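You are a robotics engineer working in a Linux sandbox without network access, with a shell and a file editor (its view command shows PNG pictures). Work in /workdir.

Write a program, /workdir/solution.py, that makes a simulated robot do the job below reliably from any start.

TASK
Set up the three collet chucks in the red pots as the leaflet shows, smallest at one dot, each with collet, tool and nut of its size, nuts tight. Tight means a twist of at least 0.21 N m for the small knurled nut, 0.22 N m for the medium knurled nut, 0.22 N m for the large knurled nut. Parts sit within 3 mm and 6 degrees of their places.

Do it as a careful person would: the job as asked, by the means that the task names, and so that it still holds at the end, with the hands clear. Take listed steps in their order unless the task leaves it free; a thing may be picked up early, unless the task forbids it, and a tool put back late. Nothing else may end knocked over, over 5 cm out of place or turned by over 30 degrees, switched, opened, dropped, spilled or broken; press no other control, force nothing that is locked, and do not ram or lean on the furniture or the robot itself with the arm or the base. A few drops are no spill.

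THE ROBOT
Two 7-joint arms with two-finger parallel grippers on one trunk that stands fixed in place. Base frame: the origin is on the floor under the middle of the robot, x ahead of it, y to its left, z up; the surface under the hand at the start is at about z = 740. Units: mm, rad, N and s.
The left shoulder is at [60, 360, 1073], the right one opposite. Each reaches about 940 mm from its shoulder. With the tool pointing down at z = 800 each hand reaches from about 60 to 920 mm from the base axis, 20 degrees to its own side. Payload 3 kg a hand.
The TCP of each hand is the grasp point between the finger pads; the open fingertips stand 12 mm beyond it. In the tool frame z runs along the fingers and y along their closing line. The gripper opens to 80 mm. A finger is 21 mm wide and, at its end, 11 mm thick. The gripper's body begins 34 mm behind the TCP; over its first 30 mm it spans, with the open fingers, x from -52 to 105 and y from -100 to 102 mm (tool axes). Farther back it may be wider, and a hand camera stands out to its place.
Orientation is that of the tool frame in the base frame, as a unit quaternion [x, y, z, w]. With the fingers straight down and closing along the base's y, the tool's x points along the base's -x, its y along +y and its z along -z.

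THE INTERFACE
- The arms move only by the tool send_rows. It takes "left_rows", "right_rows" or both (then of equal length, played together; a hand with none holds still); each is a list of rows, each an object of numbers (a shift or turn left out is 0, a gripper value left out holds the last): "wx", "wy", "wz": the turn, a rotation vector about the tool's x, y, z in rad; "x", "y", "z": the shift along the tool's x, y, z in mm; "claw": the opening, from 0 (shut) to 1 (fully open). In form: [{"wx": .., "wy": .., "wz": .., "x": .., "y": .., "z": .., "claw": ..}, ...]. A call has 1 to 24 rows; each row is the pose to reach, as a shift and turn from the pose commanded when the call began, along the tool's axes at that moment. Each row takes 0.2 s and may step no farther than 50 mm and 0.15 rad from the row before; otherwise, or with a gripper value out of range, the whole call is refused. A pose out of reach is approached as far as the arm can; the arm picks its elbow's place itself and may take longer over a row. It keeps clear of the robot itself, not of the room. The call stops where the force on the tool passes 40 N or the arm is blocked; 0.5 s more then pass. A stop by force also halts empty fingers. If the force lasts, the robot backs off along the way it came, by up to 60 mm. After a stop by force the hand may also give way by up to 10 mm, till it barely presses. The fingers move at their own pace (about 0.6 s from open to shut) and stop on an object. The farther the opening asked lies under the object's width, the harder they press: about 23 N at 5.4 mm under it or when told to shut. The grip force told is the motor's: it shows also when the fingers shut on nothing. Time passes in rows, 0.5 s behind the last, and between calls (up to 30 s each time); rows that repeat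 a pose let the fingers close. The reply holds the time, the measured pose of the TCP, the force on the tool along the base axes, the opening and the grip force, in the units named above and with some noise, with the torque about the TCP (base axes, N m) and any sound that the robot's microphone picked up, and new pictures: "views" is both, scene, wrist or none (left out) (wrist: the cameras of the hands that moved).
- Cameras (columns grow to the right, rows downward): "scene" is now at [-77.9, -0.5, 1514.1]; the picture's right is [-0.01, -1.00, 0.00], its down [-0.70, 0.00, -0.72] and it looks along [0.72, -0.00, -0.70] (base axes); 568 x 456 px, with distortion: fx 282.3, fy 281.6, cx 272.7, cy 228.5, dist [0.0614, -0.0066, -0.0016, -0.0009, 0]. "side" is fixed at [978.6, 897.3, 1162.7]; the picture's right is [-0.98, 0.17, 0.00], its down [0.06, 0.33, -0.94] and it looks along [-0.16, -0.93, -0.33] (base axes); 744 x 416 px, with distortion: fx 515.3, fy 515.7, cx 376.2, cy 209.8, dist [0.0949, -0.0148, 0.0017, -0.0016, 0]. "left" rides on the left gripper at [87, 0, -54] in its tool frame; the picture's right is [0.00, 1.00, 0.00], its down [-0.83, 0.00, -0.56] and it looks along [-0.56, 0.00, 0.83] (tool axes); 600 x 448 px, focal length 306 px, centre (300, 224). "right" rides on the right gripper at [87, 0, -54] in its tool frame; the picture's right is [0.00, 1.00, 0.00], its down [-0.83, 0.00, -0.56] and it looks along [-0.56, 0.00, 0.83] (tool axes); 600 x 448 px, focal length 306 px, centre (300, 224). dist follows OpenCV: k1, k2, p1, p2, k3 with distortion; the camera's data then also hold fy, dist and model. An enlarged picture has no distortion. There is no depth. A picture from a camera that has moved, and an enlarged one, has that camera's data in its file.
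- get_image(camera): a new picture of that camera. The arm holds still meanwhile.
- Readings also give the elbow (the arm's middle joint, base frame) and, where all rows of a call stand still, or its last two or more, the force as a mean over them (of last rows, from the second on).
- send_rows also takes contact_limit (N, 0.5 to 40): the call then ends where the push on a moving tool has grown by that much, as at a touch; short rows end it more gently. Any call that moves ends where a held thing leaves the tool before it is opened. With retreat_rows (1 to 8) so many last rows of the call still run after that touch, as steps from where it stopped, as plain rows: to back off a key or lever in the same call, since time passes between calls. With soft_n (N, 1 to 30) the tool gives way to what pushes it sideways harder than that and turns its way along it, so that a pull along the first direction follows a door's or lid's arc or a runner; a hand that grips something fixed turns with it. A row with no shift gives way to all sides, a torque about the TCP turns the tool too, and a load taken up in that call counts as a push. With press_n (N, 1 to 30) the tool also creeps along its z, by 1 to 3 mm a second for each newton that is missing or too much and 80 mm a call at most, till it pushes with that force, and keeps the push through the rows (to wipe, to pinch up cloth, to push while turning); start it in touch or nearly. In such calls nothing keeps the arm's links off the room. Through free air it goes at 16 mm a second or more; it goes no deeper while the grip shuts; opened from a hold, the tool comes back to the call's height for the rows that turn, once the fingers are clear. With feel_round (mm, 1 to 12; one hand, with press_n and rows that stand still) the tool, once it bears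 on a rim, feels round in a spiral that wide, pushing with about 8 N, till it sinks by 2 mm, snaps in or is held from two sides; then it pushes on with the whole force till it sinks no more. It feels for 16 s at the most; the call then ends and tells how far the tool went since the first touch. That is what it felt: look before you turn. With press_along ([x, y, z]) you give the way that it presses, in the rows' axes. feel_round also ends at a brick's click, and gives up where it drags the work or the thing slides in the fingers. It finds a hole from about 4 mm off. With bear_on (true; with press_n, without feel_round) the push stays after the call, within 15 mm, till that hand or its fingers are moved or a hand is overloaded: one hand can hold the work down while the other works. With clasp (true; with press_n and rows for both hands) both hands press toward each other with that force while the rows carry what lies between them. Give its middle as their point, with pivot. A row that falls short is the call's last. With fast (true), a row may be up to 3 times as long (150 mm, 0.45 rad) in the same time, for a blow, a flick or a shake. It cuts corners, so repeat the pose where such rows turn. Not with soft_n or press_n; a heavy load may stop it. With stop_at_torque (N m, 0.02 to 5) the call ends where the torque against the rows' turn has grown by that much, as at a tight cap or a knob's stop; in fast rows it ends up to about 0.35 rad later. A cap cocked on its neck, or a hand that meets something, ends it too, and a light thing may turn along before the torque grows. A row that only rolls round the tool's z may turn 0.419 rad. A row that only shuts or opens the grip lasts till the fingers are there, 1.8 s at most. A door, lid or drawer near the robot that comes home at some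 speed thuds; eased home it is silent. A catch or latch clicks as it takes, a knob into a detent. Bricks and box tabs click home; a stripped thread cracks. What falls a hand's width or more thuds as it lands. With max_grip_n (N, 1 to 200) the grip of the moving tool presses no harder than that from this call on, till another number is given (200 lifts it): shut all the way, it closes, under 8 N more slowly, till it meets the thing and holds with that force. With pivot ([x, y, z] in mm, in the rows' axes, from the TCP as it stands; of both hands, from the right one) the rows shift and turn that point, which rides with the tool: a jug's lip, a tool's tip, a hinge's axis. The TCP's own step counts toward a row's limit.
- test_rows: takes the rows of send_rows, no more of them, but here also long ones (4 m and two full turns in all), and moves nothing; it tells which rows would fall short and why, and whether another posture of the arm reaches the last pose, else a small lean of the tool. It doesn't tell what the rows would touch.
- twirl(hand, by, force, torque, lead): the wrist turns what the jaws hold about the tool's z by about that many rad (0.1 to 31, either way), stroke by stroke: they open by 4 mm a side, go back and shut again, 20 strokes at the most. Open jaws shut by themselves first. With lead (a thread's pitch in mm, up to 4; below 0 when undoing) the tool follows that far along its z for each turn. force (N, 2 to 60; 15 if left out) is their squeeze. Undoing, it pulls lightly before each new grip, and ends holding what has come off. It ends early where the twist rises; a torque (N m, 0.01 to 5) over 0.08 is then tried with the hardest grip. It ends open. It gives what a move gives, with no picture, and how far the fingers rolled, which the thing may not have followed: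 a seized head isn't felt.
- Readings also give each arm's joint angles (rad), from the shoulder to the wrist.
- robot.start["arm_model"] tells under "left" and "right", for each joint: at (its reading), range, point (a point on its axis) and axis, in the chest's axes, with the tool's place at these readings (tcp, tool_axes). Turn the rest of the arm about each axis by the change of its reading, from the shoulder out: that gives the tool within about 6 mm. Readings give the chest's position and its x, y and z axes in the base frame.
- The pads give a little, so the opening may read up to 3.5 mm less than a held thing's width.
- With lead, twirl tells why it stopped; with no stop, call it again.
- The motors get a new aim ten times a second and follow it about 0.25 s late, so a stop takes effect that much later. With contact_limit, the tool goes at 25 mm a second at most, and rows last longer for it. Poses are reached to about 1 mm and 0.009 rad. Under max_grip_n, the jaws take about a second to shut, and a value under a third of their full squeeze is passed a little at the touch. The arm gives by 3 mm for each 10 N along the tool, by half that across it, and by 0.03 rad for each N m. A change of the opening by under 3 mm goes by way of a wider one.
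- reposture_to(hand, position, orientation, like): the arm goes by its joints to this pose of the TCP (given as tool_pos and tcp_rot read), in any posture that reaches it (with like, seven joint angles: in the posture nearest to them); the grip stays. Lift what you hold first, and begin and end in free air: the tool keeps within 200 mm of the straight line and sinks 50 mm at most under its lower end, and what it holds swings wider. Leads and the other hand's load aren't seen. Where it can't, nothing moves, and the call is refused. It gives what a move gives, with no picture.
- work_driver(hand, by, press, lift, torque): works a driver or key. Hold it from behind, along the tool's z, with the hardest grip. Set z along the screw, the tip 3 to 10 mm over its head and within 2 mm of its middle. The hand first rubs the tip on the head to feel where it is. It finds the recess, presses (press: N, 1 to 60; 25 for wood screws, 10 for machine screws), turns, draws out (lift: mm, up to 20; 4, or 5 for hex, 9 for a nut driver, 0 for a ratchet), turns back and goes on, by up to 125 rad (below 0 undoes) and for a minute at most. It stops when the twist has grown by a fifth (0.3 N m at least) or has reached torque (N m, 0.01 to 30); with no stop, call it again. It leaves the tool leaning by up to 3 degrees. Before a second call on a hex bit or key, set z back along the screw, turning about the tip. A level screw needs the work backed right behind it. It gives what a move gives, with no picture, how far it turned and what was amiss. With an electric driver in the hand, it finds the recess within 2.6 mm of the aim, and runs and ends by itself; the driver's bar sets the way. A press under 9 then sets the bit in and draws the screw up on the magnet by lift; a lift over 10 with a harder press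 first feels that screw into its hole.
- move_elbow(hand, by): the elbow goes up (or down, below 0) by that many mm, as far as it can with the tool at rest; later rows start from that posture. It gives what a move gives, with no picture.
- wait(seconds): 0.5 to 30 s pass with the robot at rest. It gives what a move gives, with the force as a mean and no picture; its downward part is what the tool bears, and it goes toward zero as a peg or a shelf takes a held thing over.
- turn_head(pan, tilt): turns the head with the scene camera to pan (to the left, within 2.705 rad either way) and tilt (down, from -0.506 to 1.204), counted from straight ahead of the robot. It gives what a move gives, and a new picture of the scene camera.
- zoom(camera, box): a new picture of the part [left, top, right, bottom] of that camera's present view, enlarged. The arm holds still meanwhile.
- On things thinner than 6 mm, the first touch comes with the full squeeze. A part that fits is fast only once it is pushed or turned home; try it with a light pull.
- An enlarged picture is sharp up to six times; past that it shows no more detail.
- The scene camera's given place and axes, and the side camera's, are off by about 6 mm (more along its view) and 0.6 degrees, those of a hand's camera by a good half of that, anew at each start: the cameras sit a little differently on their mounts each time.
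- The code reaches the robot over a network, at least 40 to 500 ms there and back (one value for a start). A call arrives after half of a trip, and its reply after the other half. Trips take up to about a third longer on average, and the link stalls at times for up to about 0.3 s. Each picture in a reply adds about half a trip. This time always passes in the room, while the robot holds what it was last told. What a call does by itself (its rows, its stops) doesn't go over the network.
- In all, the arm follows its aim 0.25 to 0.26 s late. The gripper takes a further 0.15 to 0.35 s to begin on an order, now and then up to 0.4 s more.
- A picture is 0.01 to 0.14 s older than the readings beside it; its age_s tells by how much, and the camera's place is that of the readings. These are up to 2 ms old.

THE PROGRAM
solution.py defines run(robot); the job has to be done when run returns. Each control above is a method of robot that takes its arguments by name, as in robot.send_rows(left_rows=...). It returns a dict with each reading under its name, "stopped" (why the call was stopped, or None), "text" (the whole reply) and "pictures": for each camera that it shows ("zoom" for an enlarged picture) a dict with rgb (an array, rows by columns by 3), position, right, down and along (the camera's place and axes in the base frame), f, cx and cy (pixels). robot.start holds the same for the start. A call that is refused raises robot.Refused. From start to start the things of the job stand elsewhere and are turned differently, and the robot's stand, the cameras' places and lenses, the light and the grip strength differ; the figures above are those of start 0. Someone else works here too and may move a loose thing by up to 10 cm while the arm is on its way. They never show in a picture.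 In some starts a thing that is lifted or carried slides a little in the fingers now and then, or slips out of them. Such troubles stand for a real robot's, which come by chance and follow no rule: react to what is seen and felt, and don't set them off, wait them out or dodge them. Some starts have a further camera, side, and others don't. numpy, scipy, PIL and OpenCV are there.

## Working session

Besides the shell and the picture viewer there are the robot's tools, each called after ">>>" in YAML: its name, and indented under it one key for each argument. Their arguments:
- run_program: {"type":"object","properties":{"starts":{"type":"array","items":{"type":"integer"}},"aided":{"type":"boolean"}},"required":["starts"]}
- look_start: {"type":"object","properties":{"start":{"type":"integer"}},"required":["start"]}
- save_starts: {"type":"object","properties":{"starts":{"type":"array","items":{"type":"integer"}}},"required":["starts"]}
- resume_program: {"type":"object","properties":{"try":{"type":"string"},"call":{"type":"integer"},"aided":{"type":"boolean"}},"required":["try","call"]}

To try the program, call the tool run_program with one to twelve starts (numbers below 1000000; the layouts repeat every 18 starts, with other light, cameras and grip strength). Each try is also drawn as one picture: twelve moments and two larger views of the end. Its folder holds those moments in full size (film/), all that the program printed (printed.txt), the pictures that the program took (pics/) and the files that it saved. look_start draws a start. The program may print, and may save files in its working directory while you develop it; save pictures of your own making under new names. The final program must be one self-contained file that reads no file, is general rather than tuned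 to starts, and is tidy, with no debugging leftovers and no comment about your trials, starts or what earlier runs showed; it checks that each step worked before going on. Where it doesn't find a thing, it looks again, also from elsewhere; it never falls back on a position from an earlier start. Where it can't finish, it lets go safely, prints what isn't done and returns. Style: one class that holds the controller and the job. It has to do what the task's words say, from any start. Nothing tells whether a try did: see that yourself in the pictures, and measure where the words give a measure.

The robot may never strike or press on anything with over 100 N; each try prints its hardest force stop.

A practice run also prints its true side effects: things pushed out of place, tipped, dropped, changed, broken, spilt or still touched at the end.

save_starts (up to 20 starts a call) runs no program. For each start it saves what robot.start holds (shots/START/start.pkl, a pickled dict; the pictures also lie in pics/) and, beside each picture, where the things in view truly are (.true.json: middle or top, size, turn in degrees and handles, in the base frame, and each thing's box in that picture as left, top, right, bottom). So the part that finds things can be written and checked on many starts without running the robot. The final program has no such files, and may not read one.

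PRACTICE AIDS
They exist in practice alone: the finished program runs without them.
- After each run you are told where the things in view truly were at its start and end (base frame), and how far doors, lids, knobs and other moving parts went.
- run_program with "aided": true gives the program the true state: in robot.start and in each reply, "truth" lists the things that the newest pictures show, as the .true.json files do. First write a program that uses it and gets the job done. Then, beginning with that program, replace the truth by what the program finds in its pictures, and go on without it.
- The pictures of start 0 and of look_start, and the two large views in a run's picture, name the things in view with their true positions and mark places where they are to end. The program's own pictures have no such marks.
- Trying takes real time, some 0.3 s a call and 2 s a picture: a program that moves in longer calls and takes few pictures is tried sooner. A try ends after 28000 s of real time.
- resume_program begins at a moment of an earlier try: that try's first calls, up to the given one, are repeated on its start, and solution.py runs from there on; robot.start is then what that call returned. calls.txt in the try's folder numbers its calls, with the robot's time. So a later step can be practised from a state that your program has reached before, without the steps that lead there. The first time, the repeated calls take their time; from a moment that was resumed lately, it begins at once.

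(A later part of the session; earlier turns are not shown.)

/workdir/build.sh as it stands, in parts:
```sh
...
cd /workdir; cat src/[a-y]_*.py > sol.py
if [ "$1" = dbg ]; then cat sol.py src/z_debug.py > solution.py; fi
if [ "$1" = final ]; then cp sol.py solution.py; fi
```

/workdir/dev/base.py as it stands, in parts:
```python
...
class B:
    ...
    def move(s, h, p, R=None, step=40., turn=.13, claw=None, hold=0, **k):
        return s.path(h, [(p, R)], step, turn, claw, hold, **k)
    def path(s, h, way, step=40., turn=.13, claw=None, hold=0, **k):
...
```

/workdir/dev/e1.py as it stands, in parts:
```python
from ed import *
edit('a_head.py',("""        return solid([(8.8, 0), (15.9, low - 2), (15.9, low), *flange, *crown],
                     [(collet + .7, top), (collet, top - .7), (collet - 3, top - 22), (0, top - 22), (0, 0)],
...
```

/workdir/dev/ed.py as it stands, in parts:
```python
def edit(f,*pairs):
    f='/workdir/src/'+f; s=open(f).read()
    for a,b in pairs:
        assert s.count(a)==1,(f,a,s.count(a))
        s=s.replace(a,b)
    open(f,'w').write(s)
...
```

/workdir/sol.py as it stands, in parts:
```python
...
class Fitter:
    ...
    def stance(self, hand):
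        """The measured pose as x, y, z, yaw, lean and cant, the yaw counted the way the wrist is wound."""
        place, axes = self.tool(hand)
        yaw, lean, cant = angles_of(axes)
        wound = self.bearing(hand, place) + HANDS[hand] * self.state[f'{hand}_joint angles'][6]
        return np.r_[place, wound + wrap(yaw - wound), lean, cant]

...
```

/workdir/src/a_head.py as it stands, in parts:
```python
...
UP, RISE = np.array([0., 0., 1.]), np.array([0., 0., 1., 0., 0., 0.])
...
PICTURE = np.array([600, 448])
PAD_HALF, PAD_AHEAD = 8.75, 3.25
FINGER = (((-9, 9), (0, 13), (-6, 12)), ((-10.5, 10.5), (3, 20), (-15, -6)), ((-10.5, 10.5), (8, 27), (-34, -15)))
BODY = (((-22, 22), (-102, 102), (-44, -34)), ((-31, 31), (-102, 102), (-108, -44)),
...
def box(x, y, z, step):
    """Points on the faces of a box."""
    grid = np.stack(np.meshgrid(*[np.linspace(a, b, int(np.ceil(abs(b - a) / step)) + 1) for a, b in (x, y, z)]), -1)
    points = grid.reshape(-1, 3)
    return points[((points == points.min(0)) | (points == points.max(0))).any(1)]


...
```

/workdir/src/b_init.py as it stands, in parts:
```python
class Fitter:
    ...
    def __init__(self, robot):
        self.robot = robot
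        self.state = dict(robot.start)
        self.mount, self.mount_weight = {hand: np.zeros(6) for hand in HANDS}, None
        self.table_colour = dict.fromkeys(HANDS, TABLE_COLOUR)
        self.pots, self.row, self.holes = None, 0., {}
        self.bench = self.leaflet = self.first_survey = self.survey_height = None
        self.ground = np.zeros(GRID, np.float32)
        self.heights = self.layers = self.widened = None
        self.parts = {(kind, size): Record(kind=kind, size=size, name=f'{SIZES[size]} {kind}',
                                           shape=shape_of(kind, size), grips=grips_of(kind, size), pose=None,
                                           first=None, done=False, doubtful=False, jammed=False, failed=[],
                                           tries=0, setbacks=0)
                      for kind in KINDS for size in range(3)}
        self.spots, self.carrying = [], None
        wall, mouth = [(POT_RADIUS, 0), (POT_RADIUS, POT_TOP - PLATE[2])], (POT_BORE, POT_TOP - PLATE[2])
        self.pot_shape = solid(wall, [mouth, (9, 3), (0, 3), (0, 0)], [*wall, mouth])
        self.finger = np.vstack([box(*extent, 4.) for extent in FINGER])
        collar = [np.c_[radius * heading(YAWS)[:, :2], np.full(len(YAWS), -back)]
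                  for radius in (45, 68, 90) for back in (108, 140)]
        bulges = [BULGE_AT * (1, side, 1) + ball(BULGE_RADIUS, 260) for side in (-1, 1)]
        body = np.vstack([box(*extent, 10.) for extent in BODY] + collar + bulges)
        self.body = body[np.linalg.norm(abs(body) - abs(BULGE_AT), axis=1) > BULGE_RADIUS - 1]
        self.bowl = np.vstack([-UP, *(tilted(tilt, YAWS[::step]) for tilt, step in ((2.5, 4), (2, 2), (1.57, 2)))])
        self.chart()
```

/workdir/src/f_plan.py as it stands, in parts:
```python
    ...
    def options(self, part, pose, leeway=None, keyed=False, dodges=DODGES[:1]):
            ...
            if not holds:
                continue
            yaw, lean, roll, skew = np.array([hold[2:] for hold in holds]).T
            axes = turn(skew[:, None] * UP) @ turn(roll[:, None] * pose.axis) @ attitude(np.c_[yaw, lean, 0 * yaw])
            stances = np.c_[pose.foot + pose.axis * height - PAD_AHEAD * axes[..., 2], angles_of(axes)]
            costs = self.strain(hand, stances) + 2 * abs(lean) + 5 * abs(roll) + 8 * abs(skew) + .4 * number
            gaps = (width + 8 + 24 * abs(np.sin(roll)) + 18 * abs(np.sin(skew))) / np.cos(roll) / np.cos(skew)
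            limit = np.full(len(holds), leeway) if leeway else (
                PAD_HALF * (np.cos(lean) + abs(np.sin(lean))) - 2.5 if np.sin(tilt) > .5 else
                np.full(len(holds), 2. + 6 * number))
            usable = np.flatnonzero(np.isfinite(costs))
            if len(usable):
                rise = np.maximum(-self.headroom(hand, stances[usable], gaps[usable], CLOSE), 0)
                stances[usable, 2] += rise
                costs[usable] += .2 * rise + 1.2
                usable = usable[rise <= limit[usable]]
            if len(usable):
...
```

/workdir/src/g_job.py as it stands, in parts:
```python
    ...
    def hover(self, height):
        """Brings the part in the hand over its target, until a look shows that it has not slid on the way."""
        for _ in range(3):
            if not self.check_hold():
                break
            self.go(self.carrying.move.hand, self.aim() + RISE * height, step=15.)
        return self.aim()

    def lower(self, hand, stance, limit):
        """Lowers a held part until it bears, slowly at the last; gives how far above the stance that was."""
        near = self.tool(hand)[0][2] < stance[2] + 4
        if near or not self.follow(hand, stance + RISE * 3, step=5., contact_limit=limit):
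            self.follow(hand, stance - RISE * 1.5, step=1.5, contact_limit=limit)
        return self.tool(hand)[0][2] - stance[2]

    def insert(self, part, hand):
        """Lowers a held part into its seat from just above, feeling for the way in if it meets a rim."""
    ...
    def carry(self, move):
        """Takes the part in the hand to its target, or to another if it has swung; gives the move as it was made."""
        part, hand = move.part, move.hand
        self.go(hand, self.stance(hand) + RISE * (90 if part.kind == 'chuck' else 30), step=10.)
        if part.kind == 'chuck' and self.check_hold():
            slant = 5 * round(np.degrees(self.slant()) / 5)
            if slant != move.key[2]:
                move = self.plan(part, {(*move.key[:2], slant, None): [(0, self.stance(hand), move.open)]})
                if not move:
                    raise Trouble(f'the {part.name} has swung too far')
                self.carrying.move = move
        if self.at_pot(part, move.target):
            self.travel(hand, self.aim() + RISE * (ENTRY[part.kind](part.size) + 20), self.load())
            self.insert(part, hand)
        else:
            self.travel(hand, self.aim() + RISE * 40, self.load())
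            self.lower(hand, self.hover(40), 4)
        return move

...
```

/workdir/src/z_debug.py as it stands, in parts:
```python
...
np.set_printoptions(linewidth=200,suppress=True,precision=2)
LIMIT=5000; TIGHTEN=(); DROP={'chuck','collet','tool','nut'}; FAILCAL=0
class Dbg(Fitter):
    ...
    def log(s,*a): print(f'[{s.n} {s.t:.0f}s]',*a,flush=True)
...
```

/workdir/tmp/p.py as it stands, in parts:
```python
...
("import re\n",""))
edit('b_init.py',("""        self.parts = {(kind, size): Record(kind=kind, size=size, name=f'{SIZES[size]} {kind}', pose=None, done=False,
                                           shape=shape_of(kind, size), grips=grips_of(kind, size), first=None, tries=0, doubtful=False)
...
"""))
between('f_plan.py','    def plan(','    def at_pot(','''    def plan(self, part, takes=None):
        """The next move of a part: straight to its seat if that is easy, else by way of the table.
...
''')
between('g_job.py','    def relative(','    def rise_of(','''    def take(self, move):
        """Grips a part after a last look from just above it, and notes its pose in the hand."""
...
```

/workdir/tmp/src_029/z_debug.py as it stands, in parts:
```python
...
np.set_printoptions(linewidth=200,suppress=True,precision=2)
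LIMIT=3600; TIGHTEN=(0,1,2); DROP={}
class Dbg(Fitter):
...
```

```bash
cd /workdir && cat src/c_see.py
```

```text
    # ---------------------------------------------------------------- pictures and outlines

    def view(self, hand, picture, gap=80., shrink=1.):
        """A picture with its camera, the pixels clear of the fingers, its colours and its field of edges.

        Colours are judged against the blue of the table, which also outlines shiny parts better than their shading.
        """
        rgb = cv2.resize(np.ascontiguousarray(picture['rgb']), None, fx=1 / shrink, fy=1 / shrink,
                         interpolation=cv2.INTER_AREA)
        axes = Rotation.from_matrix(np.stack([picture[k] for k in ('right', 'down', 'along')], 1)).as_matrix()
        view = Record(hand=hand, rgb=rgb, told_axes=axes, told_eye=np.array(picture['position'], float),
                      f=picture['f'] / shrink, centre=np.array([picture['cx'], picture['cy']]) / shrink - .5)
        x, y = np.meshgrid(*[(np.arange(n) - c) / view.f for n, c in zip(rgb.shape[1::-1], view.centre)])
        view.clear = ((y < .26) | (abs(x) < gap / 235 - .012)).astype(np.float32)
        smooth = cv2.GaussianBlur(rgb.astype(np.float32), (0, 0), .7)
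        blue = (smooth[..., 2] > 1.35 * smooth[..., 0]) & (smooth[..., 2] > 35)
        if blue.mean() > .15:
            self.table_colour[hand] = np.median(smooth[blue], 0)
        view.tone = smooth * np.float32(TABLE_COLOUR / self.table_colour[hand])
        view.bare = np.clip((view.tone[..., 2] / (view.tone[..., 0] + 12) - 1.15) / .2, 0, 1)
        shading = self.edge_field(smooth, (.025 * cv2.blur(smooth.mean(2), (5, 5))) ** 2 + .5)
        border = self.edge_field(cv2.GaussianBlur(view.bare, (0, 0), .7), .02)
        stronger = np.linalg.norm(border, axis=2) > np.linalg.norm(shading, axis=2)
        view.edges = np.dstack([np.where(stronger[..., None], border, shading), np.ones_like(view.clear)])
        view.edges *= view.clear[..., None]
        self.remount([view], self.mount)
        return view

    @staticmethod
    def edge_field(image, faint):
        """Edges as vectors at twice their normal's angle, of length near one where they stand out."""
        gx, gy = (np.atleast_3d(cv2.Sobel(image, -1, *order, scale=.125)) for order in ((1, 0), (0, 1)))
        field = np.dstack([(gx * gx - gy * gy).mean(2), 2 * (gx * gy).mean(2)])
        strength = np.linalg.norm(field, axis=2)
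        return field / (cv2.dilate(strength, np.ones((5, 5), np.uint8)) + 6 * np.median(strength) + faint)[..., None]

    def remount(self, views, mount):
        """Corrects the told camera poses by the shift and turn of each hand's camera on its mount."""
        self.mount = mount
        for view in views:
            view.eye = view.told_eye + view.told_axes @ mount[view.hand][:3]
            view.axes = view.told_axes @ turn(mount[view.hand][3:])

    @staticmethod
    def project(view, points):
        local = (points - view.eye) @ view.axes
        return view.centre + view.f * local[..., :2] / np.maximum(local[..., 2:], 1.)

    @staticmethod
    def sample(image, pixels):
        return cv2.remap(image, np.ascontiguousarray(pixels, np.float32), None, cv2.INTER_LINEAR)

    @staticmethod
    def unhidden(shape, points, eye):
        """Which points on the solid the eye sees, all in the solid's own frame."""
        probes = points[:, None] + unit(eye - points)[:, None] * np.geomspace(.8, shape.length, 16)[:, None]
        rows = np.clip(probes[..., 2] * 4 + 4.5, 0, shape.inside.shape[0] - 1).astype(int)
        columns = np.minimum(np.hypot(probes[..., 0], probes[..., 1]) * 4 + .5, shape.inside.shape[1] - 1)
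        return ~shape.inside[rows, columns.astype(int)].any(1)

    def outline(self, view, shape, pose):
        """The visible rims and limbs of a solid: points, and tangents as long as the share of each."""
        sight = view.eye - pose.foot
        rise = sight @ pose.axis
        toward = unit(sight - rise * pose.axis + 1e-6)
        frame, away = np.stack([toward, np.cross(pose.axis, toward), pose.axis]), sight @ toward
        r, z, angle, share = shape.rings.T
        c, s = np.cos(angle), np.sin(angle)
        points, tangents = [np.c_[r * c, r * s, z]], [np.c_[-s, c, 0 * c] * share[:, None]]
        r, z, slope, side, share = shape.limbs.T
        c = (r + (rise - z) * slope) / max(away, 1e-3)
        s, exists = side * np.sqrt(np.maximum(1 - c * c, 0)), abs(c) < 1
        points = np.vstack(points + [np.c_[r * c, r * s, z][exists]])
        tangents = np.vstack(tangents + [(np.c_[slope * c, slope * s, 1 + 0 * c] * share[:, None])[exists]])
        seen = self.unhidden(shape, points, np.array([away, 0, rise]))
        points, tangents = pose.foot + points[seen] @ frame, tangents[seen] @ frame
        seen = self.in_sight(points, view.eye)
        return points[seen], tangents[seen]

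    def in_sight(self, points, eye):
        """Which points are not hidden from an eye by the things on the height map."""
        probes = points[..., None, :] + unit(eye - points)[..., None, :] * np.geomspace(2, 120, 10)[:, None]
        return (probes[..., 2] > TABLE + self.heights[self.cells(probes)] - 1).all(-1)

    def trace(self, view, points, tangents):
        """Pixels, normals and lengths (in mm across the line of sight) of a drawn outline."""
        pixels = self.project(view, points)
        along = self.project(view, points + .1 * tangents) - pixels
        sight = unit(points - view.eye)
        return pixels, unit(along)[:, ::-1] * (1, -1), np.linalg.norm(np.cross(tangents, sight), axis=1)

    def support(self, views, draw, shifts=np.zeros((1, 3))):
        """For each shift of an outline: the length of it that lies on edges, and the length in view."""
        found, total = np.zeros(len(shifts)), np.full(len(shifts), 1e-6)
        for view in views:
            points, tangents = draw(view)
            if len(points):
                pixels, normal, length = self.trace(view, points, tangents)
                middle = points.mean(0)
                moved = self.project(view, middle + shifts) - self.project(view, middle)
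                field = self.sample(view.edges, pixels + moved[:, None])
                doubled = np.c_[normal[:, 0] ** 2 - normal[:, 1] ** 2, 2 * normal[:, 0] * normal[:, 1]]
                found += field[..., 0] @ (doubled[:, 0] * length) + field[..., 1] @ (doubled[:, 1] * length)
                total += field[..., 2] @ length
        return found, total

    def misfits(self, view, points, tangents, reach):
        """Distances in pixels to the nearest edges, their change per mm of motion, and their weights."""
        pixels, normal, length = self.trace(view, points, tangents)
        steps = np.arange(-np.ceil(2 * reach + 1), np.ceil(2 * reach + 1) + 1)
        field = self.sample(view.edges, pixels[:, None] + steps[:, None] * normal[:, None])
        nx, ny = normal[:, :1], normal[:, 1:]
        response = field[..., 0] * (nx * nx - ny * ny) + field[..., 1] * 2 * nx * ny
        before, at, after = response[:, :-2], response[:, 1:-1], response[:, 2:]
        offset = steps[1:-1] + (after - before) / np.maximum(2 * (2 * at - before - after), 1e-6)
        merit = np.where((at > before) & (at >= after) & (at > .15), at / (1 + (offset / reach) ** 2) ** 2, 0)
        best = np.arange(len(points)), merit.argmax(1)
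        depth = (points - view.eye) @ view.axes[:, 2]
        slant = ((pixels - view.centre) * normal).sum(1) / view.f
        gradient = (np.c_[normal, -slant] @ view.axes.T) * (view.f / depth)[:, None]
        return np.where(merit[best] > 0, offset[best], 0), gradient, merit[best] * length

    def polish(self, views, shape, pose, freedom, reaches=(2., 1.4, 1., .8)):
        """Draws a pose onto the edges; freedom's rows are the shifts and turns allowed, at their likely size."""
        start, amount = pose, np.zeros(len(freedom))
        pivot = start.foot + start.axis * shape.length * .7
        for reach in np.repeat(reaches, 2):
            matrix, vector = np.eye(len(freedom)), -amount
            for view in views:
                points, tangents = self.outline(view, shape, pose)
                if len(points):
                    offset, gradient, weight = self.misfits(view, points, tangents, reach)
                    jacobian = np.c_[gradient, np.cross(points - pivot, gradient)] @ freedom.T
                    matrix += jacobian.T @ (jacobian * weight[:, None])
                    vector += jacobian.T @ (offset * weight)
            amount = amount + np.linalg.solve(matrix, vector)
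            twist = amount @ freedom
            rotation = turn(twist[3:])
            pose = Record(foot=pivot + twist[:3] + rotation @ (start.foot - pivot), axis=rotation @ start.axis)
        found, total = self.support(views, lambda view: self.outline(view, shape, pose))
        pose.match, pose.merit = found[0] / total[0], (found[0] - .2 * total[0]) / len(views)
        return pose

    # ---------------------------------------------------------------- calibration and fixtures

    def match_features(self, views):
        """Sets the camera mounts so that rays to the same spots meet."""
        rays, marks = [], []
        for view in views:
            spots, described = cv2.SIFT_create(0, 3, .01, 10, 1.6, True).detectAndCompute(
                cv2.cvtColor(view.rgb, cv2.COLOR_RGB2GRAY), view.clear.astype(np.uint8))
            rays.append(np.c_[(np.array([s.pt for s in spots]) - view.centre) / view.f, np.ones(len(spots))])
            marks.append(np.sqrt(described / described.sum(1, keepdims=True)))
        pairs = []
        for i, j in itertools.combinations(range(len(views)), 2):
            planes = unit(np.cross(views[j].eye - views[i].eye, rays[i] @ views[i].axes.T))
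            alike = (marks[i] @ marks[j].T) * (abs(planes @ views[j].axes @ rays[j].T) < .04)
            partner, (second, first) = alike.argmax(1), np.sort(alike, 1)[:, -2:].T
            sure = (alike.argmax(0)[partner] == np.arange(len(partner))) & (first > .9)
            pairs += [(i, j, *rays[i][k], *rays[j][partner[k]])
                      for k in np.flatnonzero(sure & (1 - first < .55 * (1 - second)))]
        pairs, scale = np.array(pairs), np.repeat([1., .002], 3)
        one, other = pairs[:, :2].astype(int).T

        def meet(x):
            self.remount(views, dict(zip(HANDS, x.reshape(2, 6) * scale)))
            eyes, axes = np.array([view.eye for view in views]), np.array([view.axes for view in views])
            a, b = np.einsum('nij,nj->ni', axes[one], pairs[:, 2:5]), np.einsum('nij,nj->ni', axes[other], pairs[:, 5:])
            base, normal = eyes[other] - eyes[one], np.cross(a, b)
            s, t = ((np.cross(base, v) * normal).sum(1) / (normal ** 2).sum(1) for v in (b, a))
            return (base * unit(normal)).sum(1) * CAMERA_FOCAL / np.hypot(s, t), eyes[one] + a * s[:, None], s

        x = np.zeros(12)
        _, spots, depth = meet(x)
        keep = (depth > 60) & (abs(spots[:, 2] - TABLE - 130) < 170)
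        for tolerance in (2., .6, .25):
            fit = least_squares(lambda x: np.r_[meet(x)[0][keep], .03 * x], x, loss='cauchy', f_scale=tolerance)
            x = fit.x
        self.mount_weight = fit.jac.T @ fit.jac / np.outer(np.tile(scale, 2), np.tile(scale, 2))
        meet(x)

    @staticmethod
    def paint(views):
        """Marks the colours in wide views."""
        for view in views:
            r, g, b = np.moveaxis(view.tone, 2, 0)
            blue = (b > 1.45 * r) & (b > 1.16 * g) & (g > 1.12 * r) & (b > 45)
            red = r > 1.7 * g
            view.colour = {'blue': blue, 'other': ~blue, 'red': red & (r > 30),
                           'gold': (g > 1.25 * b) & ~red & (r > 35),
                           'dark': (np.maximum(r, b) < 95) & (b < 1.45 * r) & (r < 1.2 * b)}

    def cover(self, view, things):
        """The pixels that some solids fill, each given as its shape and its pose."""
        mask = np.zeros(view.clear.shape, np.uint8)
        for shape, pose in things:
            points = placed(shape.cloud[::5], pose)
            if ((points - view.eye) @ view.axes[:, 2] > 20).all():
                cv2.fillConvexPoly(mask, cv2.convexHull(self.project(view, points).round().astype(np.int32)), 1)
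        return cv2.dilate(mask, np.ones((3, 3), np.uint8)) > 0

    def mark_changes(self, views):
        """Marks what has come since the first survey, and blanks out the things whose places are known."""
        known = [(self.pot_shape, self.pot_pose(place)) for place in self.pots]
        known += [(part.shape, part.pose) for part in self.parts.values() if part.pose]
        gone = [(part.shape, part.first) for part in self.parts.values()
                if part.first and (part.pose or self.ground[self.cells(part.first.foot)])]
        self.remount(self.first_survey, self.mount)
        for view, old in zip(views, self.first_survey):
            warp = self.plane(view, 0) @ np.linalg.inv(self.plane(old, 0))
            before, near = cv2.warpPerspective(old.tone, warp, old.clear.shape[::-1]), np.ones((3, 3), np.uint8)
            change = np.maximum(view.tone - cv2.dilate(before, near), cv2.erode(before, near) - view.tone).max(2)
            shadow = np.where(before[..., 2] > 1.3 * before[..., 0], .14, .3) * before.max(2) + 3
            view.colour['new'] = (change > shadow) & ~view.colour['blue'] & ~self.cover(view, gone)
            view.clear = view.clear * ~self.cover(view, known)

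    @staticmethod
    def plane(view, height):
        """The homography from the grid at a height over the table to a picture."""
        lens = np.array([[view.f, 0, view.centre[0]], [0, view.f, view.centre[1]], [0, 0, 1]])
        return lens @ view.axes.T @ np.c_[np.eye(3)[:, :2] * CELL, np.r_[CORNER, TABLE + height] - view.eye]

    def vote(self, views, colour, height):
        """For each cell at a height over the table: the share of the views that show a colour there."""
        votes = sum(cv2.warpPerspective(np.dstack([view.colour[colour] * view.clear, view.clear]),
                                        self.plane(view, height), GRID[::-1],
                                        flags=cv2.INTER_LINEAR | cv2.WARP_INVERSE_MAP) for view in views)
        return votes[..., 0] / np.maximum(votes[..., 1], 2.5)

    @staticmethod
    def peaks(image, radius, least):
        """The places where a map, averaged over a disc, is highest; the best come first."""
        disc = cv2.getStructuringElement(cv2.MORPH_ELLIPSE, (2 * round(radius / CELL) + 1,) * 2)
        mean = cv2.GaussianBlur(cv2.filter2D(image.astype(np.float32), -1, disc / disc.sum()), (0, 0), 1)
        rows, columns = np.nonzero((mean > least) & (mean >= cv2.dilate(mean, disc)))
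        order = np.argsort(-mean[rows, columns])
        return CORNER + CELL * np.c_[columns, rows][order]

    def find_pots(self, views):
        spots = self.peaks(self.vote(views, 'red', POT_TOP - 20) ** 2, POT_RADIUS, .3)[:8]
        rows = [(np.linalg.norm(a + c - 2 * b) + abs(np.linalg.norm(c - a) - 2 * POT_PITCH), a, b, c)
                for a, b, c in itertools.permutations(spots, 3)]
        error, *pots = min(rows, key=lambda row: row[0], default=(np.inf,))
        if error > 25:
            raise Trouble('the pots were not found')
        self.pots = np.array([self.polish(views, self.pot_shape, self.pot_pose(pot), 5 * np.eye(6)[:2],
                                          (4., 2., 1.)).foot[:2] for pot in pots])

    def read_dots(self, views):
        """Puts the pots in the order of the dots on the plate beside them."""
        along, across = heading(self.row), heading(self.row + np.pi / 2)
        rim, tangents = DOT_RADIUS * heading(YAWS), heading(YAWS + np.pi / 2)

        def seen(pot, count, side):
            middle = self.pot_pose(self.pots[pot]).foot + across * DOT_OFFSET * side
            points = np.vstack([middle + along * DOT_PITCH * (dot - (count - 1) / 2) + rim for dot in range(count)])
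            return self.support(views, lambda view: (points, np.tile(tangents, (count, 1))))[0][0]

        marks = {key: seen(*key) for key in itertools.product(range(3), (1, 2, 3), (-1, 1))}
        order, _ = max(itertools.product(itertools.permutations(range(3)), (-1, 1)),
                       key=lambda way: sum(marks[pot, count, way[1]] for count, pot in enumerate(way[0], 1)))
        self.pots = self.pots[list(order)]

    def refine_mounts(self, views):
        """Fits the camera mounts and the pots' places together to the pots' edges."""
        prior = np.concatenate([self.mount[hand] for hand in HANDS])
        self.heights = np.where(self.heights > POT_TOP + 1, self.heights, 0)
        for reach in (3., 3., 2., 1.5, 1., 1., .8, .8):
            mounts = np.concatenate([self.mount[hand] for hand in HANDS])
            matrix, vector = np.eye(18) * 1e-3, np.zeros(18)
            matrix[:12, :12] += self.mount_weight
            vector[:12] = self.mount_weight @ (prior - mounts)
            for view, (pot, place) in itertools.product(views, enumerate(self.pots)):
                points, tangents = self.outline(view, self.pot_shape, self.pot_pose(place))
                offset, gradient, weight = self.misfits(view, points, tangents, reach)
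                jacobian, first = np.zeros((len(points), 18)), 6 * list(HANDS).index(view.hand)
                jacobian[:, first:first + 6] = -np.c_[gradient @ view.axes,
                                                      np.cross(points - view.eye, gradient) @ view.axes]
                jacobian[:, 12 + 2 * pot:14 + 2 * pot] = gradient[:, :2]
                matrix += jacobian.T @ (jacobian * weight[:, None])
                vector += jacobian.T @ (offset * weight)
            step = np.linalg.solve(matrix, vector)
            self.remount(views, dict(zip(HANDS, (mounts + step[:12]).reshape(2, 6))))
            self.pots = self.pots + step[12:].reshape(3, 2)
        self.row = np.arctan2(*(self.pots[2] - self.pots[0])[::-1])

    @staticmethod
    def pot_pose(place):
        return Record(foot=np.r_[place, TABLE + PLATE[2]], axis=UP)

    def find_rectangle(self, image, length, width, band, open_back=False):
        """Where a filled rectangle stands out best from a clear band round it (or round its front half)."""
        u, v, band, span = *np.round(np.array([length / 2, width / 2, band]) / CELL).astype(int), 300
        inner, outer = (u, v, 0 if open_back else v), (u + band, v + band, 0 if open_back else v + band)

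        def best(yaw):
            axes = turn(UP * yaw)[:2, :2]
            origin = (self.pots[1] - CORNER) / CELL - axes @ (span, span)
            turned = cv2.warpAffine(image, np.c_[axes, origin], (2 * span, 2 * span),
                                    flags=cv2.INTER_LINEAR | cv2.WARP_INVERSE_MAP)
            sums = [cv2.boxFilter(turned, -1, (2 * a + 1, b + c + 1), anchor=(a, b), normalize=False)
                    for a, b, c in (inner, outer)]
            areas = [float((2 * a + 1) * (b + c + 1)) for a, b, c in (inner, outer)]
            _, score, _, cell = cv2.minMaxLoc(sums[0] / areas[0] - (sums[1] - sums[0]) / (areas[1] - areas[0]))
            return Record(score=score, yaw=yaw, at=CORNER + CELL * (origin + axes @ cell))

        rough = max(map(best, np.radians(np.arange(0, 360 if open_back else 180, 4))), key=lambda r: r.score)
        return max(map(best, rough.yaw + np.radians(np.arange(-3, 3.1, .5))), key=lambda r: r.score)

    @staticmethod
    def local(place):
        """The grid's coordinates along and across something that stands at place.at, turned by place.yaw."""
        y, x = np.ogrid[:GRID[0], :GRID[1]]
        x, y = CORNER[0] + CELL * x - place.at[0], CORNER[1] + CELL * y - place.at[1]
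        return x * np.cos(place.yaw) + y * np.sin(place.yaw), y * np.cos(place.yaw) - x * np.sin(place.yaw)

    def footprint(self, place, length, width):
        u, v = self.local(place)
        return (abs(u) <= length / 2) & (abs(v) <= width / 2)

    def find_fixtures(self, views):
        """The table's extent, the leaflet's stand and the racks, as a map of heights."""
        blue = cv2.morphologyEx((self.vote(views, 'blue', 0) > .6).astype(np.uint8), cv2.MORPH_OPEN, np.ones((9, 9)))
        self.bench = cv2.fillConvexPoly(np.zeros(GRID, np.uint8), cv2.convexHull(cv2.findNonZero(blue)), 1) > 0
        taken = self.vote(views, 'other', 3) ** 3
        stand = self.find_rectangle(taken, LEAFLET_WIDTH, LEAFLET_DEPTH, 16, open_back=True)
        if heading(stand.yaw + np.pi / 2)[:2] @ (stand.at - self.pots[1]) < 0:
            stand.yaw += np.pi
        depth = self.local(stand)[1] + LEAFLET_DEPTH / 2
        self.leaflet = self.footprint(stand, LEAFLET_WIDTH + 4, LEAFLET_DEPTH + 4)
        self.ground = np.float32(self.leaflet * np.clip((depth + 4) * np.tan(LEAFLET_SLOPE), 1, LEAFLET_HEIGHT))
        plate = self.footprint(Record(at=self.pots.mean(0), yaw=self.row), *PLATE[:2])
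        self.ground[plate] = PLATE[2]
        taken[self.leaflet | plate | ~self.bench] = 0
        places = []
        for rack in RACKS.values():
            places.append(self.find_rectangle(taken, *rack.foot[:2], 8))
            taken[self.footprint(places[-1], *rack.foot[:2])] = 0
        if min(place.score for place in places + [stand]) < .4:
            raise Trouble('the racks and the leaflet were not all found')

        def top_edges(rack, place):
            along, across = heading(place.yaw), heading(place.yaw + np.pi / 2)
            points = [np.r_[place.at, TABLE + rack.block[2]] + along * u + across * side * rack.block[1] / 2
                      for u in np.linspace(-.45, .45, 20) * rack.block[0] for side in (-1, 1)]
            found, total = self.support(views, lambda view: (np.array(points), np.tile(along, (40, 1))),
                                        across * np.arange(-2, 2.1, .5)[:, None])
            return (found / total).max()

        places = max((places, [places[0], places[2], places[1]]),
                     key=lambda way: sum(map(top_edges, RACKS.values(), way)))
        for (kind, rack), place in zip(RACKS.items(), places):
            self.holes[kind] = place.at + heading(place.yaw)[:2] * rack.pitch * np.array([[-1], [0], [1]])
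            for length, width, height in (rack.foot, rack.block):
                self.ground[self.footprint(place, length, width)] = height
        for place in self.pots:
            u, v = self.local(Record(at=place, yaw=self.row))
            self.ground[np.hypot(u, v) <= POT_RADIUS] = POT_TOP
            self.ground[(abs(u) < 8) & (abs(abs(v) - KEY_OFFSET) < 4.5)] = POT_TOP + KEY_HEIGHT
```

```bash
cd /workdir && grep -c "40 N" runs/02[4-9]_start*/log.txt runs/03*_start*/log.txt | grep -v ":0"; grep -h "40 N" runs/02[4-9]_start*/log.txt | cut -c1-130; echo; grep -h "PLAN.* tool" runs/02[5-9]_start*/printed.txt | sed 's/  */ /g' | awk '{print}' | grep " 7[0-9][0-9]\.[0-9]* [-0-9.]* [-0-9.]* [-0-9.]* *\] \[" | cut -c1-150 | head -50
```

```text
runs/026_start16/log.txt:1
runs/033_start41/log.txt:1
runs/033_start43/log.txt:1
861 1169 send_rows right 1  [476.4   87.5  753.3    2.62   0.11   0.  ] [0.3, -0.1, 0.3] 32.7 0.8 [0.75, 0.71, 0.075, 1.943, -0.33

[415 615s] PLAN small tool left (0, -25, None) [640.21 287.31 795.95 -1.83 -0.44 0. ] [ 728.92 -139.26 888.95 -0.79 -0.44 0. ] 24 24 cost 3.4 cpu 0.3
[440 579s] PLAN small tool right (0, -5, None) [ 659.93 -235.97 796.24 2.88 -0.09 0. ] [569.67 189.59 889.24 1.05 -0.09 -0. ] 24 24 cost 0.7 cpu 0.4
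[598 796s] PLAN medium tool left (0, 95, None) [667.01 -19.31 753.49 -0.79 0.08 0. ] [ 425.52 -196.36 753.54 0.52 0.09 0. ] 18 26 cost 11.6 cpu 4.0
[622 837s] PLAN medium tool right (0, 70, None) [691.47 -57.28 755.15 2.35 -0.35 0. ] [566.82 99.61 887.11 3.14 1.22 0. ] 18 26 cost 10.4 cpu 3.9
[477 832s] PLAN small tool right (0, -20, None) [ 759.99 -237.21 796.05 1.57 -0.35 0. ] [669.67 189.11 889.05 0.79 -0.35 -0. ] 24 24 cost 2.5 cpu 0.3
[505 804s] PLAN small tool right (0, 0, None) [ 609.92 -286.84 796.25 -0.79 -0. 0. ] [519.57 139.88 889.25 -0.52 -0. 0. ] 24 24 cost 0.8 cpu 0.4
[447 800s] PLAN small tool right (0, 5, None) [ 660.23 -385.98 796.24 0.26 0.09 0. ] [570.87 39.96 889.24 0.26 0.09 0. ] 24 24 cost 0.4 cpu 0.4
[450 660s] PLAN small tool right (0, -15, None) [ 660.58 -186.64 796.14 2.09 -0.26 0. ] [570.16 238.84 889.14 1.05 -0.26 -0. ] 24 24 cost 2.0 cpu 0.4
[706 904s] PLAN small tool right (0, -15, None) [ 709.71 -237.31 796.14 1.83 -0.26 0. ] [619.21 188.71 889.14 1.05 -0.26 -0. ] 24 24 cost 1.4 cpu 0.3
[968 1259s] PLAN medium tool right (1, -95, None) [740.38 -5.37 753.54 0.31 -0.09 0. ] [ 512.59 -370.34 755.6 -0.52 0.21 0. ] 18 26 cost 15.2 cpu 3.1
[1031 1358s] PLAN medium tool right (0, 70, None) [ 527.2 -379.67 755.15 2.63 -0.35 0. ] [616.85 100.86 887.11 2.62 1.22 -0. ] 26 26 cost 4.9 cpu 0.5
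[1505 1986s] PLAN small tool right (0, 70, None) [ 568.29 -187.57 764.45 3.51 -0.2 0.14] [616.68 190.23 887.11 2.88 1.22 0. ] 28 24 cost 5.9 cpu 0.8
[1552 2064s] PLAN small tool left (0, 65, None) [ 568.83 -189.99 762.57 -2.8 -0.18 0.27] [617.55 187.35 887.37 -2.36 1.13 0. ] 32 24 cost 5.8 cpu 0.8
[857 1319s] PLAN small tool right (0, -5, None) [ 659.78 -386.19 796.24 2.88 -0.09 0. ] [570.43 39.54 889.24 2.88 -0.09 0. ] 24 24 cost 0.4 cpu 0.4
[1884 2867s] PLAN large tool right (1, 95, None) [ 621.9 -200.3 753.81 -1.55 0.12 -0. ] [440.25 -9.86 753.54 0.52 0.09 0. ] 23 28 cost 16.8 cpu 4.1
[1914 2923s] PLAN large tool right (1, 120, None) [ 621.12 -201.52 758.09 -1.71 0.52 -0. ] [ 440.62 -201.64 757.82 0.52 0.22 0. ] 20 28 cost 17.2 cpu 
[1947 2991s] PLAN large tool left (0, -85, None) [ 454.8 -190.81 758.93 0.51 0.01 0. ] [ 440. -220.28 753.54 -1.57 0.09 0. ] 28 28 cost 9.7 cpu 4.1
[755 1086s] PLAN small tool right (0, 0, None) [ 709.99 -336.36 796.25 2.88 -0. 0. ] [620.1 89.43 889.25 2.88 -0. 0. ] 24 24 cost 0.2 cpu 0.3
[1054 1537s] PLAN medium tool left (1, -110, None) [819.64 112.48 755.15 -0.39 -0.35 -0. ] [488.08 -47.86 755.67 -2.09 -0.05 0. ] 26 18 cost 21.5 cpu 
[1088 1592s] PLAN large tool right (1, -95, None) [ 674.26 -118.62 764.13 2.77 -0.37 0. ] [488.25 74.14 753.54 3.67 -0.09 0. ] 20 20 cost 16.0 cpu 3.3
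[1124 1645s] PLAN medium tool left (0, -50, None) [479.55 -61.48 755.78 -2.09 0.7 0. ] [621.78 1.51 888.09 -2.09 -0.87 0. ] 26 26 cost 5.5 cpu 0.7
[1163 1724s] PLAN large tool right (0, 70, None) [506.39 85.69 767.51 3.81 -0.3 0.45] [621.35 -92.98 887.11 -1.05 1.22 0. ] 38 28 cost 10.6 cpu 3.9
[1193 1772s] PLAN large tool right (1, -85, None) [494.66 75.43 753.54 0.49 0.09 0. ] [486.94 62.61 757.66 2.62 0.39 0. ] 28 28 cost 13.2 cpu 3.7
[1247 1862s] PLAN large tool right (0, -50, None) [471.43 75.14 755.78 2.61 0.7 0. ] [621.58 -92.09 888.09 2.36 -0.87 0. ] 28 28 cost 4.6 cpu 0.8
[1161 1520s] PLAN small tool right (0, -15, None) [ 760.03 -286.98 796.14 1.57 -0.26 0. ] [669.32 139.12 889.14 0.79 -0.26 -0. ] 24 24 cost 1.5 cpu 0.
[1239 1855s] PLAN small tool right (0, -5, None) [ 610.4 -286.42 796.24 3.14 -0.09 0. ] [520.39 139.88 889.24 3.14 -0.09 0. ] 24 24 cost 0.7 cpu 0.4
[1609 2400s] PLAN large tool right (0, -50, None) [380.13 30.34 755.8 2.32 0.66 0. ] [521.74 -41.76 888.09 2.36 -0.87 0. ] 28 28 cost 5.1 cpu 1.0
[1045 1604s] PLAN small tool right (0, 0, None) [ 659.79 -385.96 796.25 2.09 -0. 0. ] [569.86 40.2 889.25 2.09 -0. 0. ] 24 24 cost 0.5 cpu 0.4
[1264 1930s] PLAN small tool right (0, -90, None) [ 699.5 -196.34 752.8 0.87 -0. 0. ] [432.35 3.24 754.92 2.09 0.3 0. ] 16 24 cost 14.4 cpu 3.4
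[1305 1997s] PLAN small tool right (0, -50, None) [416.58 -19.92 755.78 2.13 0.7 0. ] [571.1 38.04 888.09 2.09 -0.87 -0. ] 24 24 cost 5.1 cpu 0.9
[833 1257s] PLAN small tool right (0, 0, None) [ 710.08 -335.97 796.25 -0.79 -0. 0. ] [619.8 89.82 889.25 -0.79 -0. 0. ] 24 24 cost 0.2 cpu 0.4
[1011 1545s] PLAN small tool right (0, -5, None) [ 660.6 -336.18 796.24 2.88 -0.09 0. ] [570.54 89.83 889.24 2.88 -0.09 0. ] 24 24 cost 0.5 cpu 0.4
[1143 1557s] PLAN small tool right (0, 5, None) [ 659.73 -236.29 796.24 0.52 0.09 0. ] [569.49 189.5 889.24 3.67 0.09 0. ] 24 24 cost 0.8 cpu 0.5
[1358 1846s] PLAN small tool left (1, -100, None) [ 602.93 -161.3 754.18 -0.79 -0.17 0. ] [442.2 -74.35 755.99 -1.05 0.13 -0. ] 24 24 cost 13.4 cpu 4.
[1392 1898s] PLAN medium tool right (0, 70, None) [678.77 -41.65 755.12 2.29 -0.34 -0. ] [568.02 101.43 887.11 2.62 1.22 -0. ] 26 26 cost 5.5 cpu 0.7
[1427 1961s] PLAN small tool right (0, -45, None) [432.95 -56.58 755.65 2.1 0.79 0. ] [567.52 190.24 888.3 -0.26 -0.79 0. ] 24 24 cost 6.4 cpu 0.8
[1452 1994s] PLAN small tool right (0, -45, None) [431.57 -56.61 755.63 2.1 0.79 -0. ] [567.52 190.24 888.3 -0.26 -0.79 0. ] 24 24 cost 8.8 cpu 4.4
[505 664s] PLAN small tool right (0, -15, None) [ 759.75 -287.07 796.14 1.57 -0.26 0. ] [669.18 138.48 889.14 0.79 -0.26 -0. ] 24 24 cost 1.6 cpu 0.3
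[432 570s] PLAN small tool right (0, 0, None) [ 709.79 -336.06 796.25 -0.79 -0. 0. ] [619.54 89.75 889.25 -0.79 -0. 0. ] 24 24 cost 0.2 cpu 0.6
[533 725s] PLAN small tool left (0, -40, None) [796.59 -6.5 755.41 1.82 0.87 0. ] [619.54 91.84 888.49 -1.57 -0.7 0. ] 24 24 cost 12.8 cpu 4.2
[433 621s] PLAN small tool right (0, -5, None) [ 709.84 -286.27 796.24 2.09 -0.09 0. ] [620.22 139.09 889.24 1.05 -0.09 -0. ] 24 24 cost 0.6 cpu 0.6
[451 703s] PLAN small tool right (0, -5, None) [ 660.56 -336.32 796.24 2.88 -0.09 0. ] [571.06 89.78 889.24 2.88 -0.09 0. ] 24 24 cost 0.4 cpu 0.4
[429 566s] PLAN small tool right (0, 5, None) [ 660.01 -235.77 796.24 0.52 0.09 0. ] [569.7 189.72 889.24 3.67 0.09 0. ] 24 24 cost 0.8 cpu 0.6
[442 590s] PLAN small tool right (0, 10, None) [ 610.42 -285.76 796.2 0.52 0.17 0. ] [521.04 140.18 889.2 0.52 0.17 0. ] 24 24 cost 0.7 cpu 0.6
[1205 1787s] PLAN medium tool right (0, 120, None) [513.72 -52.42 755.7 2.19 0.53 0. ] [480.24 6.56 754.5 1.05 0.22 -0. ] 26 26 cost 17.6 cpu 5.4
[1236 1843s] PLAN medium tool left (0, -50, None) [478.29 3.41 755.8 -2.09 0.66 0. ] [620.83 -47.47 888.09 -2.09 -0.87 0. ] 26 26 cost 5.0 cpu 1.3
[994 1448s] PLAN small tool right (0, -5, None) [ 709.85 -286.39 796.24 2.09 -0.09 0. ] [620.14 139.53 889.24 1.05 -0.09 -0. ] 24 24 cost 0.6 cpu 0.5
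[1095 1607s] PLAN small tool left (0, 65, None) [667.1 96.63 765.36 -3.28 -0.44 0. ] [618.2 137.69 887.37 -2.36 1.13 0. ] 16 24 cost 7.7 cpu 5.8
[1528 2298s] PLAN large tool right (0, -50, None) [ 499.64 -163.44 755.78 -1.02 0.7 0. ] [620.75 -42.31 888.09 1.57 -0.87 0. ] 20 28 cost 6.7 cpu 1.1
[1020 1467s] PLAN small tool right (0, 0, None) [ 709.68 -336.28 796.25 2.88 -0. 0. ] [620.28 90.27 889.25 2.88 -0. 0. ] 24 24 cost 0.2 cpu 0.5
```

```bash
cd /workdir && cat > dev/floor.py <<'E'
import glob,re,numpy as np
out=[]
for f in sorted(glob.glob('runs/0[23][0-9]_start*/log.txt')):
    for l in open(f):
        m=re.match(r'(\d+) (\d+) send_rows (\w+) (\d+) (\S*) \[([^\]]*)\] \[([^\]]*)\] (\S+) .*\] (.*)$',l)
        if not m: continue
        s=np.array(m[6].split(),float); F=np.array(m[7].split(','),float)
        if len(s)<6 or s[2]>760 or abs(s[5])>.02 or not m[5]: continue
        L=abs(s[4]); low=s[2]-12*np.cos(L)
        out.append((L,low-9*np.sin(L),low-10.5*np.sin(L),F[2],float(m[8]),m[9][:50],f[5:16],m[1],m[4]))
for o in sorted(out):
    if o[2]<740.6: print('%.2f  %.1f %.1f  F%.1f gap%.0f'%o[:5],*o[5:])
E
python3 dev/floor.py | tail -70
```

```text
0.19  740.6 740.3  F0.1 gap25  029_start41 831 1
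0.20  740.6 740.3  F0.0 gap31  029_start38 695 1
0.21  740.6 740.3  F0.1 gap14  029_start38 701 3
0.21  740.9 740.6  F-0.2 gap76  033_start41 239 12
0.25  740.6 740.3  F-0.6 gap71  029_start43 1618 4
0.25  740.7 740.4  F1.9 gap80  029_start43 1612 1
0.28  740.7 740.3  F0.0 gap34  027_start9/ 775 1
0.30  740.5 740.0  F0.9 gap29  026_start16 785 1
0.30  740.6 740.1  F-0.3 gap33  026_start14 797 1
0.30  740.6 740.1  F1.2 gap80  033_start43 175 1
0.30  741.0 740.5  F0.3 gap80  033_start41 188 1
0.34  740.9 740.4  F0.1 gap26  027_start9/ 1400 1
0.35  740.5 740.0  F-0.1 gap71  029_start52 791 1
0.35  740.5 740.0  F0.8 gap28  029_start43 1639 1
0.35  740.6 740.1  F1.2 gap80  029_start52 1047 1
0.35  740.7 740.2  F0.1 gap64  029_start52 797 5
0.35  740.9 740.4  F-0.4 gap58  029_start41 1802 1
0.35  741.0 740.5  F0.3 gap80  029_start41 1503 1
0.44  740.6 740.0  F0.2 gap34  027_start3/ 745 1
0.44  740.8 740.2  F-0.1 gap33  027_start11 743 1
0.44  740.8 740.2  F1.6 gap25  029_start43 764 1
0.44  740.9 740.3  F-0.3 gap50  028_start24 751 1
0.52  740.8 740.1  F-0.1 gap26  029_start38 1212 1
0.53  740.9 740.1  F-0.3 gap8 stopped in row 8 (left hand): the force on the too 033_start41 165 8
0.55  740.7 739.9  F1.1 gap80 stopped in row 6 (right hand): the force on the to 033_start43 220 6
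0.55  740.9 740.1  F0.5 gap41 stopped in row 1 (left hand): the force on the too 029_start41 934 1
0.55  741.1 740.3  F-0.9 gap71  033_start43 226 2
0.66  740.8 739.9  F0.8 gap28 stopped in row 1 (right hand): the force on the to 027_start11 1617 1
0.67  740.8 739.9  F0.8 gap26 stopped in row 1 (left hand): the force on the too 029_start38 1245 1
0.70  740.9 740.0  F0.4 gap24  029_start46 1059 1
0.70  741.0 740.1  F-0.2 gap28  029_start52 1102 1
0.70  741.0 740.1  F0.1 gap20 stopped in row 1 (right hand): the force on the to 029_start41 1536 1
0.70  741.1 740.2  F0.4 gap26  026_start7/ 1133 1
0.70  741.2 740.3  F0.2 gap28 stopped in row 1 (right hand): the force on the to 026_start7/ 1255 1
0.70  741.4 740.5  F-0.1 gap24  027_start14 1312 1
0.78  740.8 739.8  F2.2 gap58  027_start1/ 2291 1
0.78  740.9 739.9  F0.9 gap58 stopped in row 1 (right hand): the force on the to 027_start1/ 2201 1
0.78  741.0 740.0  F-0.5 gap58  027_start1/ 1813 1
0.78  741.0 740.0  F1.2 gap58  027_start1/ 2083 1
0.78  741.0 740.0  F1.5 gap57  027_start1/ 1931 1
0.78  741.0 740.0  F1.7 gap58  027_start1/ 1843 1
0.78  741.1 740.1  F0.1 gap58  027_start1/ 1753 1
0.78  741.1 740.1  F0.1 gap58  027_start1/ 2142 1
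0.78  741.1 740.1  F0.4 gap58 stopped in row 1 (right hand): the force on the to 027_start1/ 2261 1
0.78  741.1 740.1  F0.6 gap58  027_start1/ 1783 1
0.78  741.1 740.1  F0.6 gap58 stopped in row 1 (right hand): the force on the to 027_start1/ 1872 1
0.78  741.1 740.1  F0.9 gap57  027_start1/ 1993 1
0.78  741.1 740.1  F0.9 gap58 stopped in row 1 (right hand): the force on the to 027_start1/ 2112 1
0.78  741.1 740.1  F1.0 gap58  027_start1/ 2231 1
0.78  741.2 740.2  F-0.4 gap24 stopped in row 1 (left hand): the force on the too 029_start52 853 1
0.78  741.2 740.2  F0.2 gap58  027_start1/ 2172 1
0.78  741.2 740.2  F0.6 gap57  027_start1/ 2024 1
0.79  741.0 739.9  F1.9 gap58  027_start1/ 1963 1
0.79  741.0 739.9  F2.5 gap24  027_start9/ 1459 1
0.79  741.1 740.0  F1.7 gap11 stopped in row 8 (right hand): the force on the to 033_start41 277 8
0.79  741.1 740.0  F2.2 gap57  027_start1/ 1902 1
0.79  741.1 740.0  F2.9 gap58  027_start1/ 2053 1
0.79  741.3 740.2  F-0.4 gap58 stopped in row 1 (right hand): the force on the to 027_start1/ 1723 1
0.79  741.4 740.3  F0.4 gap24  027_start9/ 1436 1
0.81  741.0 739.9  F0.5 gap33 stopped in row 1 (left hand): the force on the too 027_start1/ 1057 1
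0.81  741.2 740.1  F0.5 gap37  027_start6/ 950 1
0.81  741.2 740.1  F3.5 gap37  026_start16 882 1
0.84  741.1 740.0  F0.5 gap16 stopped in row 4 (right hand): the force on the to 029_start43 772 4
0.84  741.4 740.3  F1.8 gap20 stopped in row 4 (right hand): the force on the to 026_start16 830 4
0.84  741.7 740.6  F-0.3 gap16  029_start43 771 8
0.85  740.8 739.7  F-0.3 gap20 stopped in row 4 (right hand): the force on the to 027_start14 908 4
0.87  741.1 739.9  F0.2 gap24  028_start21 542 1
0.87  741.2 740.0  F0.3 gap11 stopped in row 8 (right hand): the force on the to 033_start43 154 8
0.90  741.5 740.3  F0.1 gap43  026_start15 629 1
0.90  741.7 740.5  F0.5 gap26  026_start15 639 4
```

```bash
cd /workdir && cat dev/ed.py && python3 - <<'E'
import sys; sys.path.insert(0,'dev')
from ed import *
edit('a_head.py',("PAD_HALF, PAD_AHEAD = 8.75, 3.25\nFINGER = (((-9, 9), (0, 13), (-6, 12)), ((-10.5, 10.5), (3, 20), (-15, -6)), ((-10.5, 10.5), (8, 27), (-34, -15)))",
 "PAD_HALF, PAD_AHEAD, FINGER_HALF = 8.75, 3.25, 10.5\nFINGER = (((0, 13), (-6, 12)), ((3, 20), (-15, -6)), ((8, 27), (-34, -15)))"))
edit('b_init.py',("box(*extent, 4.) for extent in FINGER","box((-FINGER_HALF, FINGER_HALF), *extent, 4.) for extent in FINGER"))
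edit('f_plan.py',("PAD_HALF * (np.cos(lean) + abs(np.sin(lean))) - 2.5 if","PAD_HALF * np.cos(lean) + FINGER_HALF * abs(np.sin(lean)) - 2.5 if"))
edit('g_job.py',("            self.lower(hand, self.hover(40), 4)\n","            stance = self.hover(40)\n            self.lower(hand, stance + RISE * max(move.put[2] - stance[2], 0), 4)\n"))
edit('z_debug.py',("LIMIT=5000; TIGHTEN=(); DROP={'chuck','collet','tool','nut'}","LIMIT=3600; TIGHTEN=(0,1,2); DROP={}"))
E
./build.sh dbg; python3 dev/lint.py
```

```text
def edit(f,*pairs):
    f='/workdir/src/'+f; s=open(f).read()
    for a,b in pairs:
        assert s.count(a)==1,(f,a,s.count(a))
        s=s.replace(a,b)
    open(f,'w').write(s)
def between(f,a,b,new):
    f='/workdir/src/'+f; s=open(f).read(); i=s.index(a); j=s.index(b,i) if b else len(s)
    open(f,'w').write(s[:i]+new+s[j:])
unused local read_dots view
unused local find_fixtures view
UNDEFINED follow gap
UNDEFINED follow step
1693 lines
```

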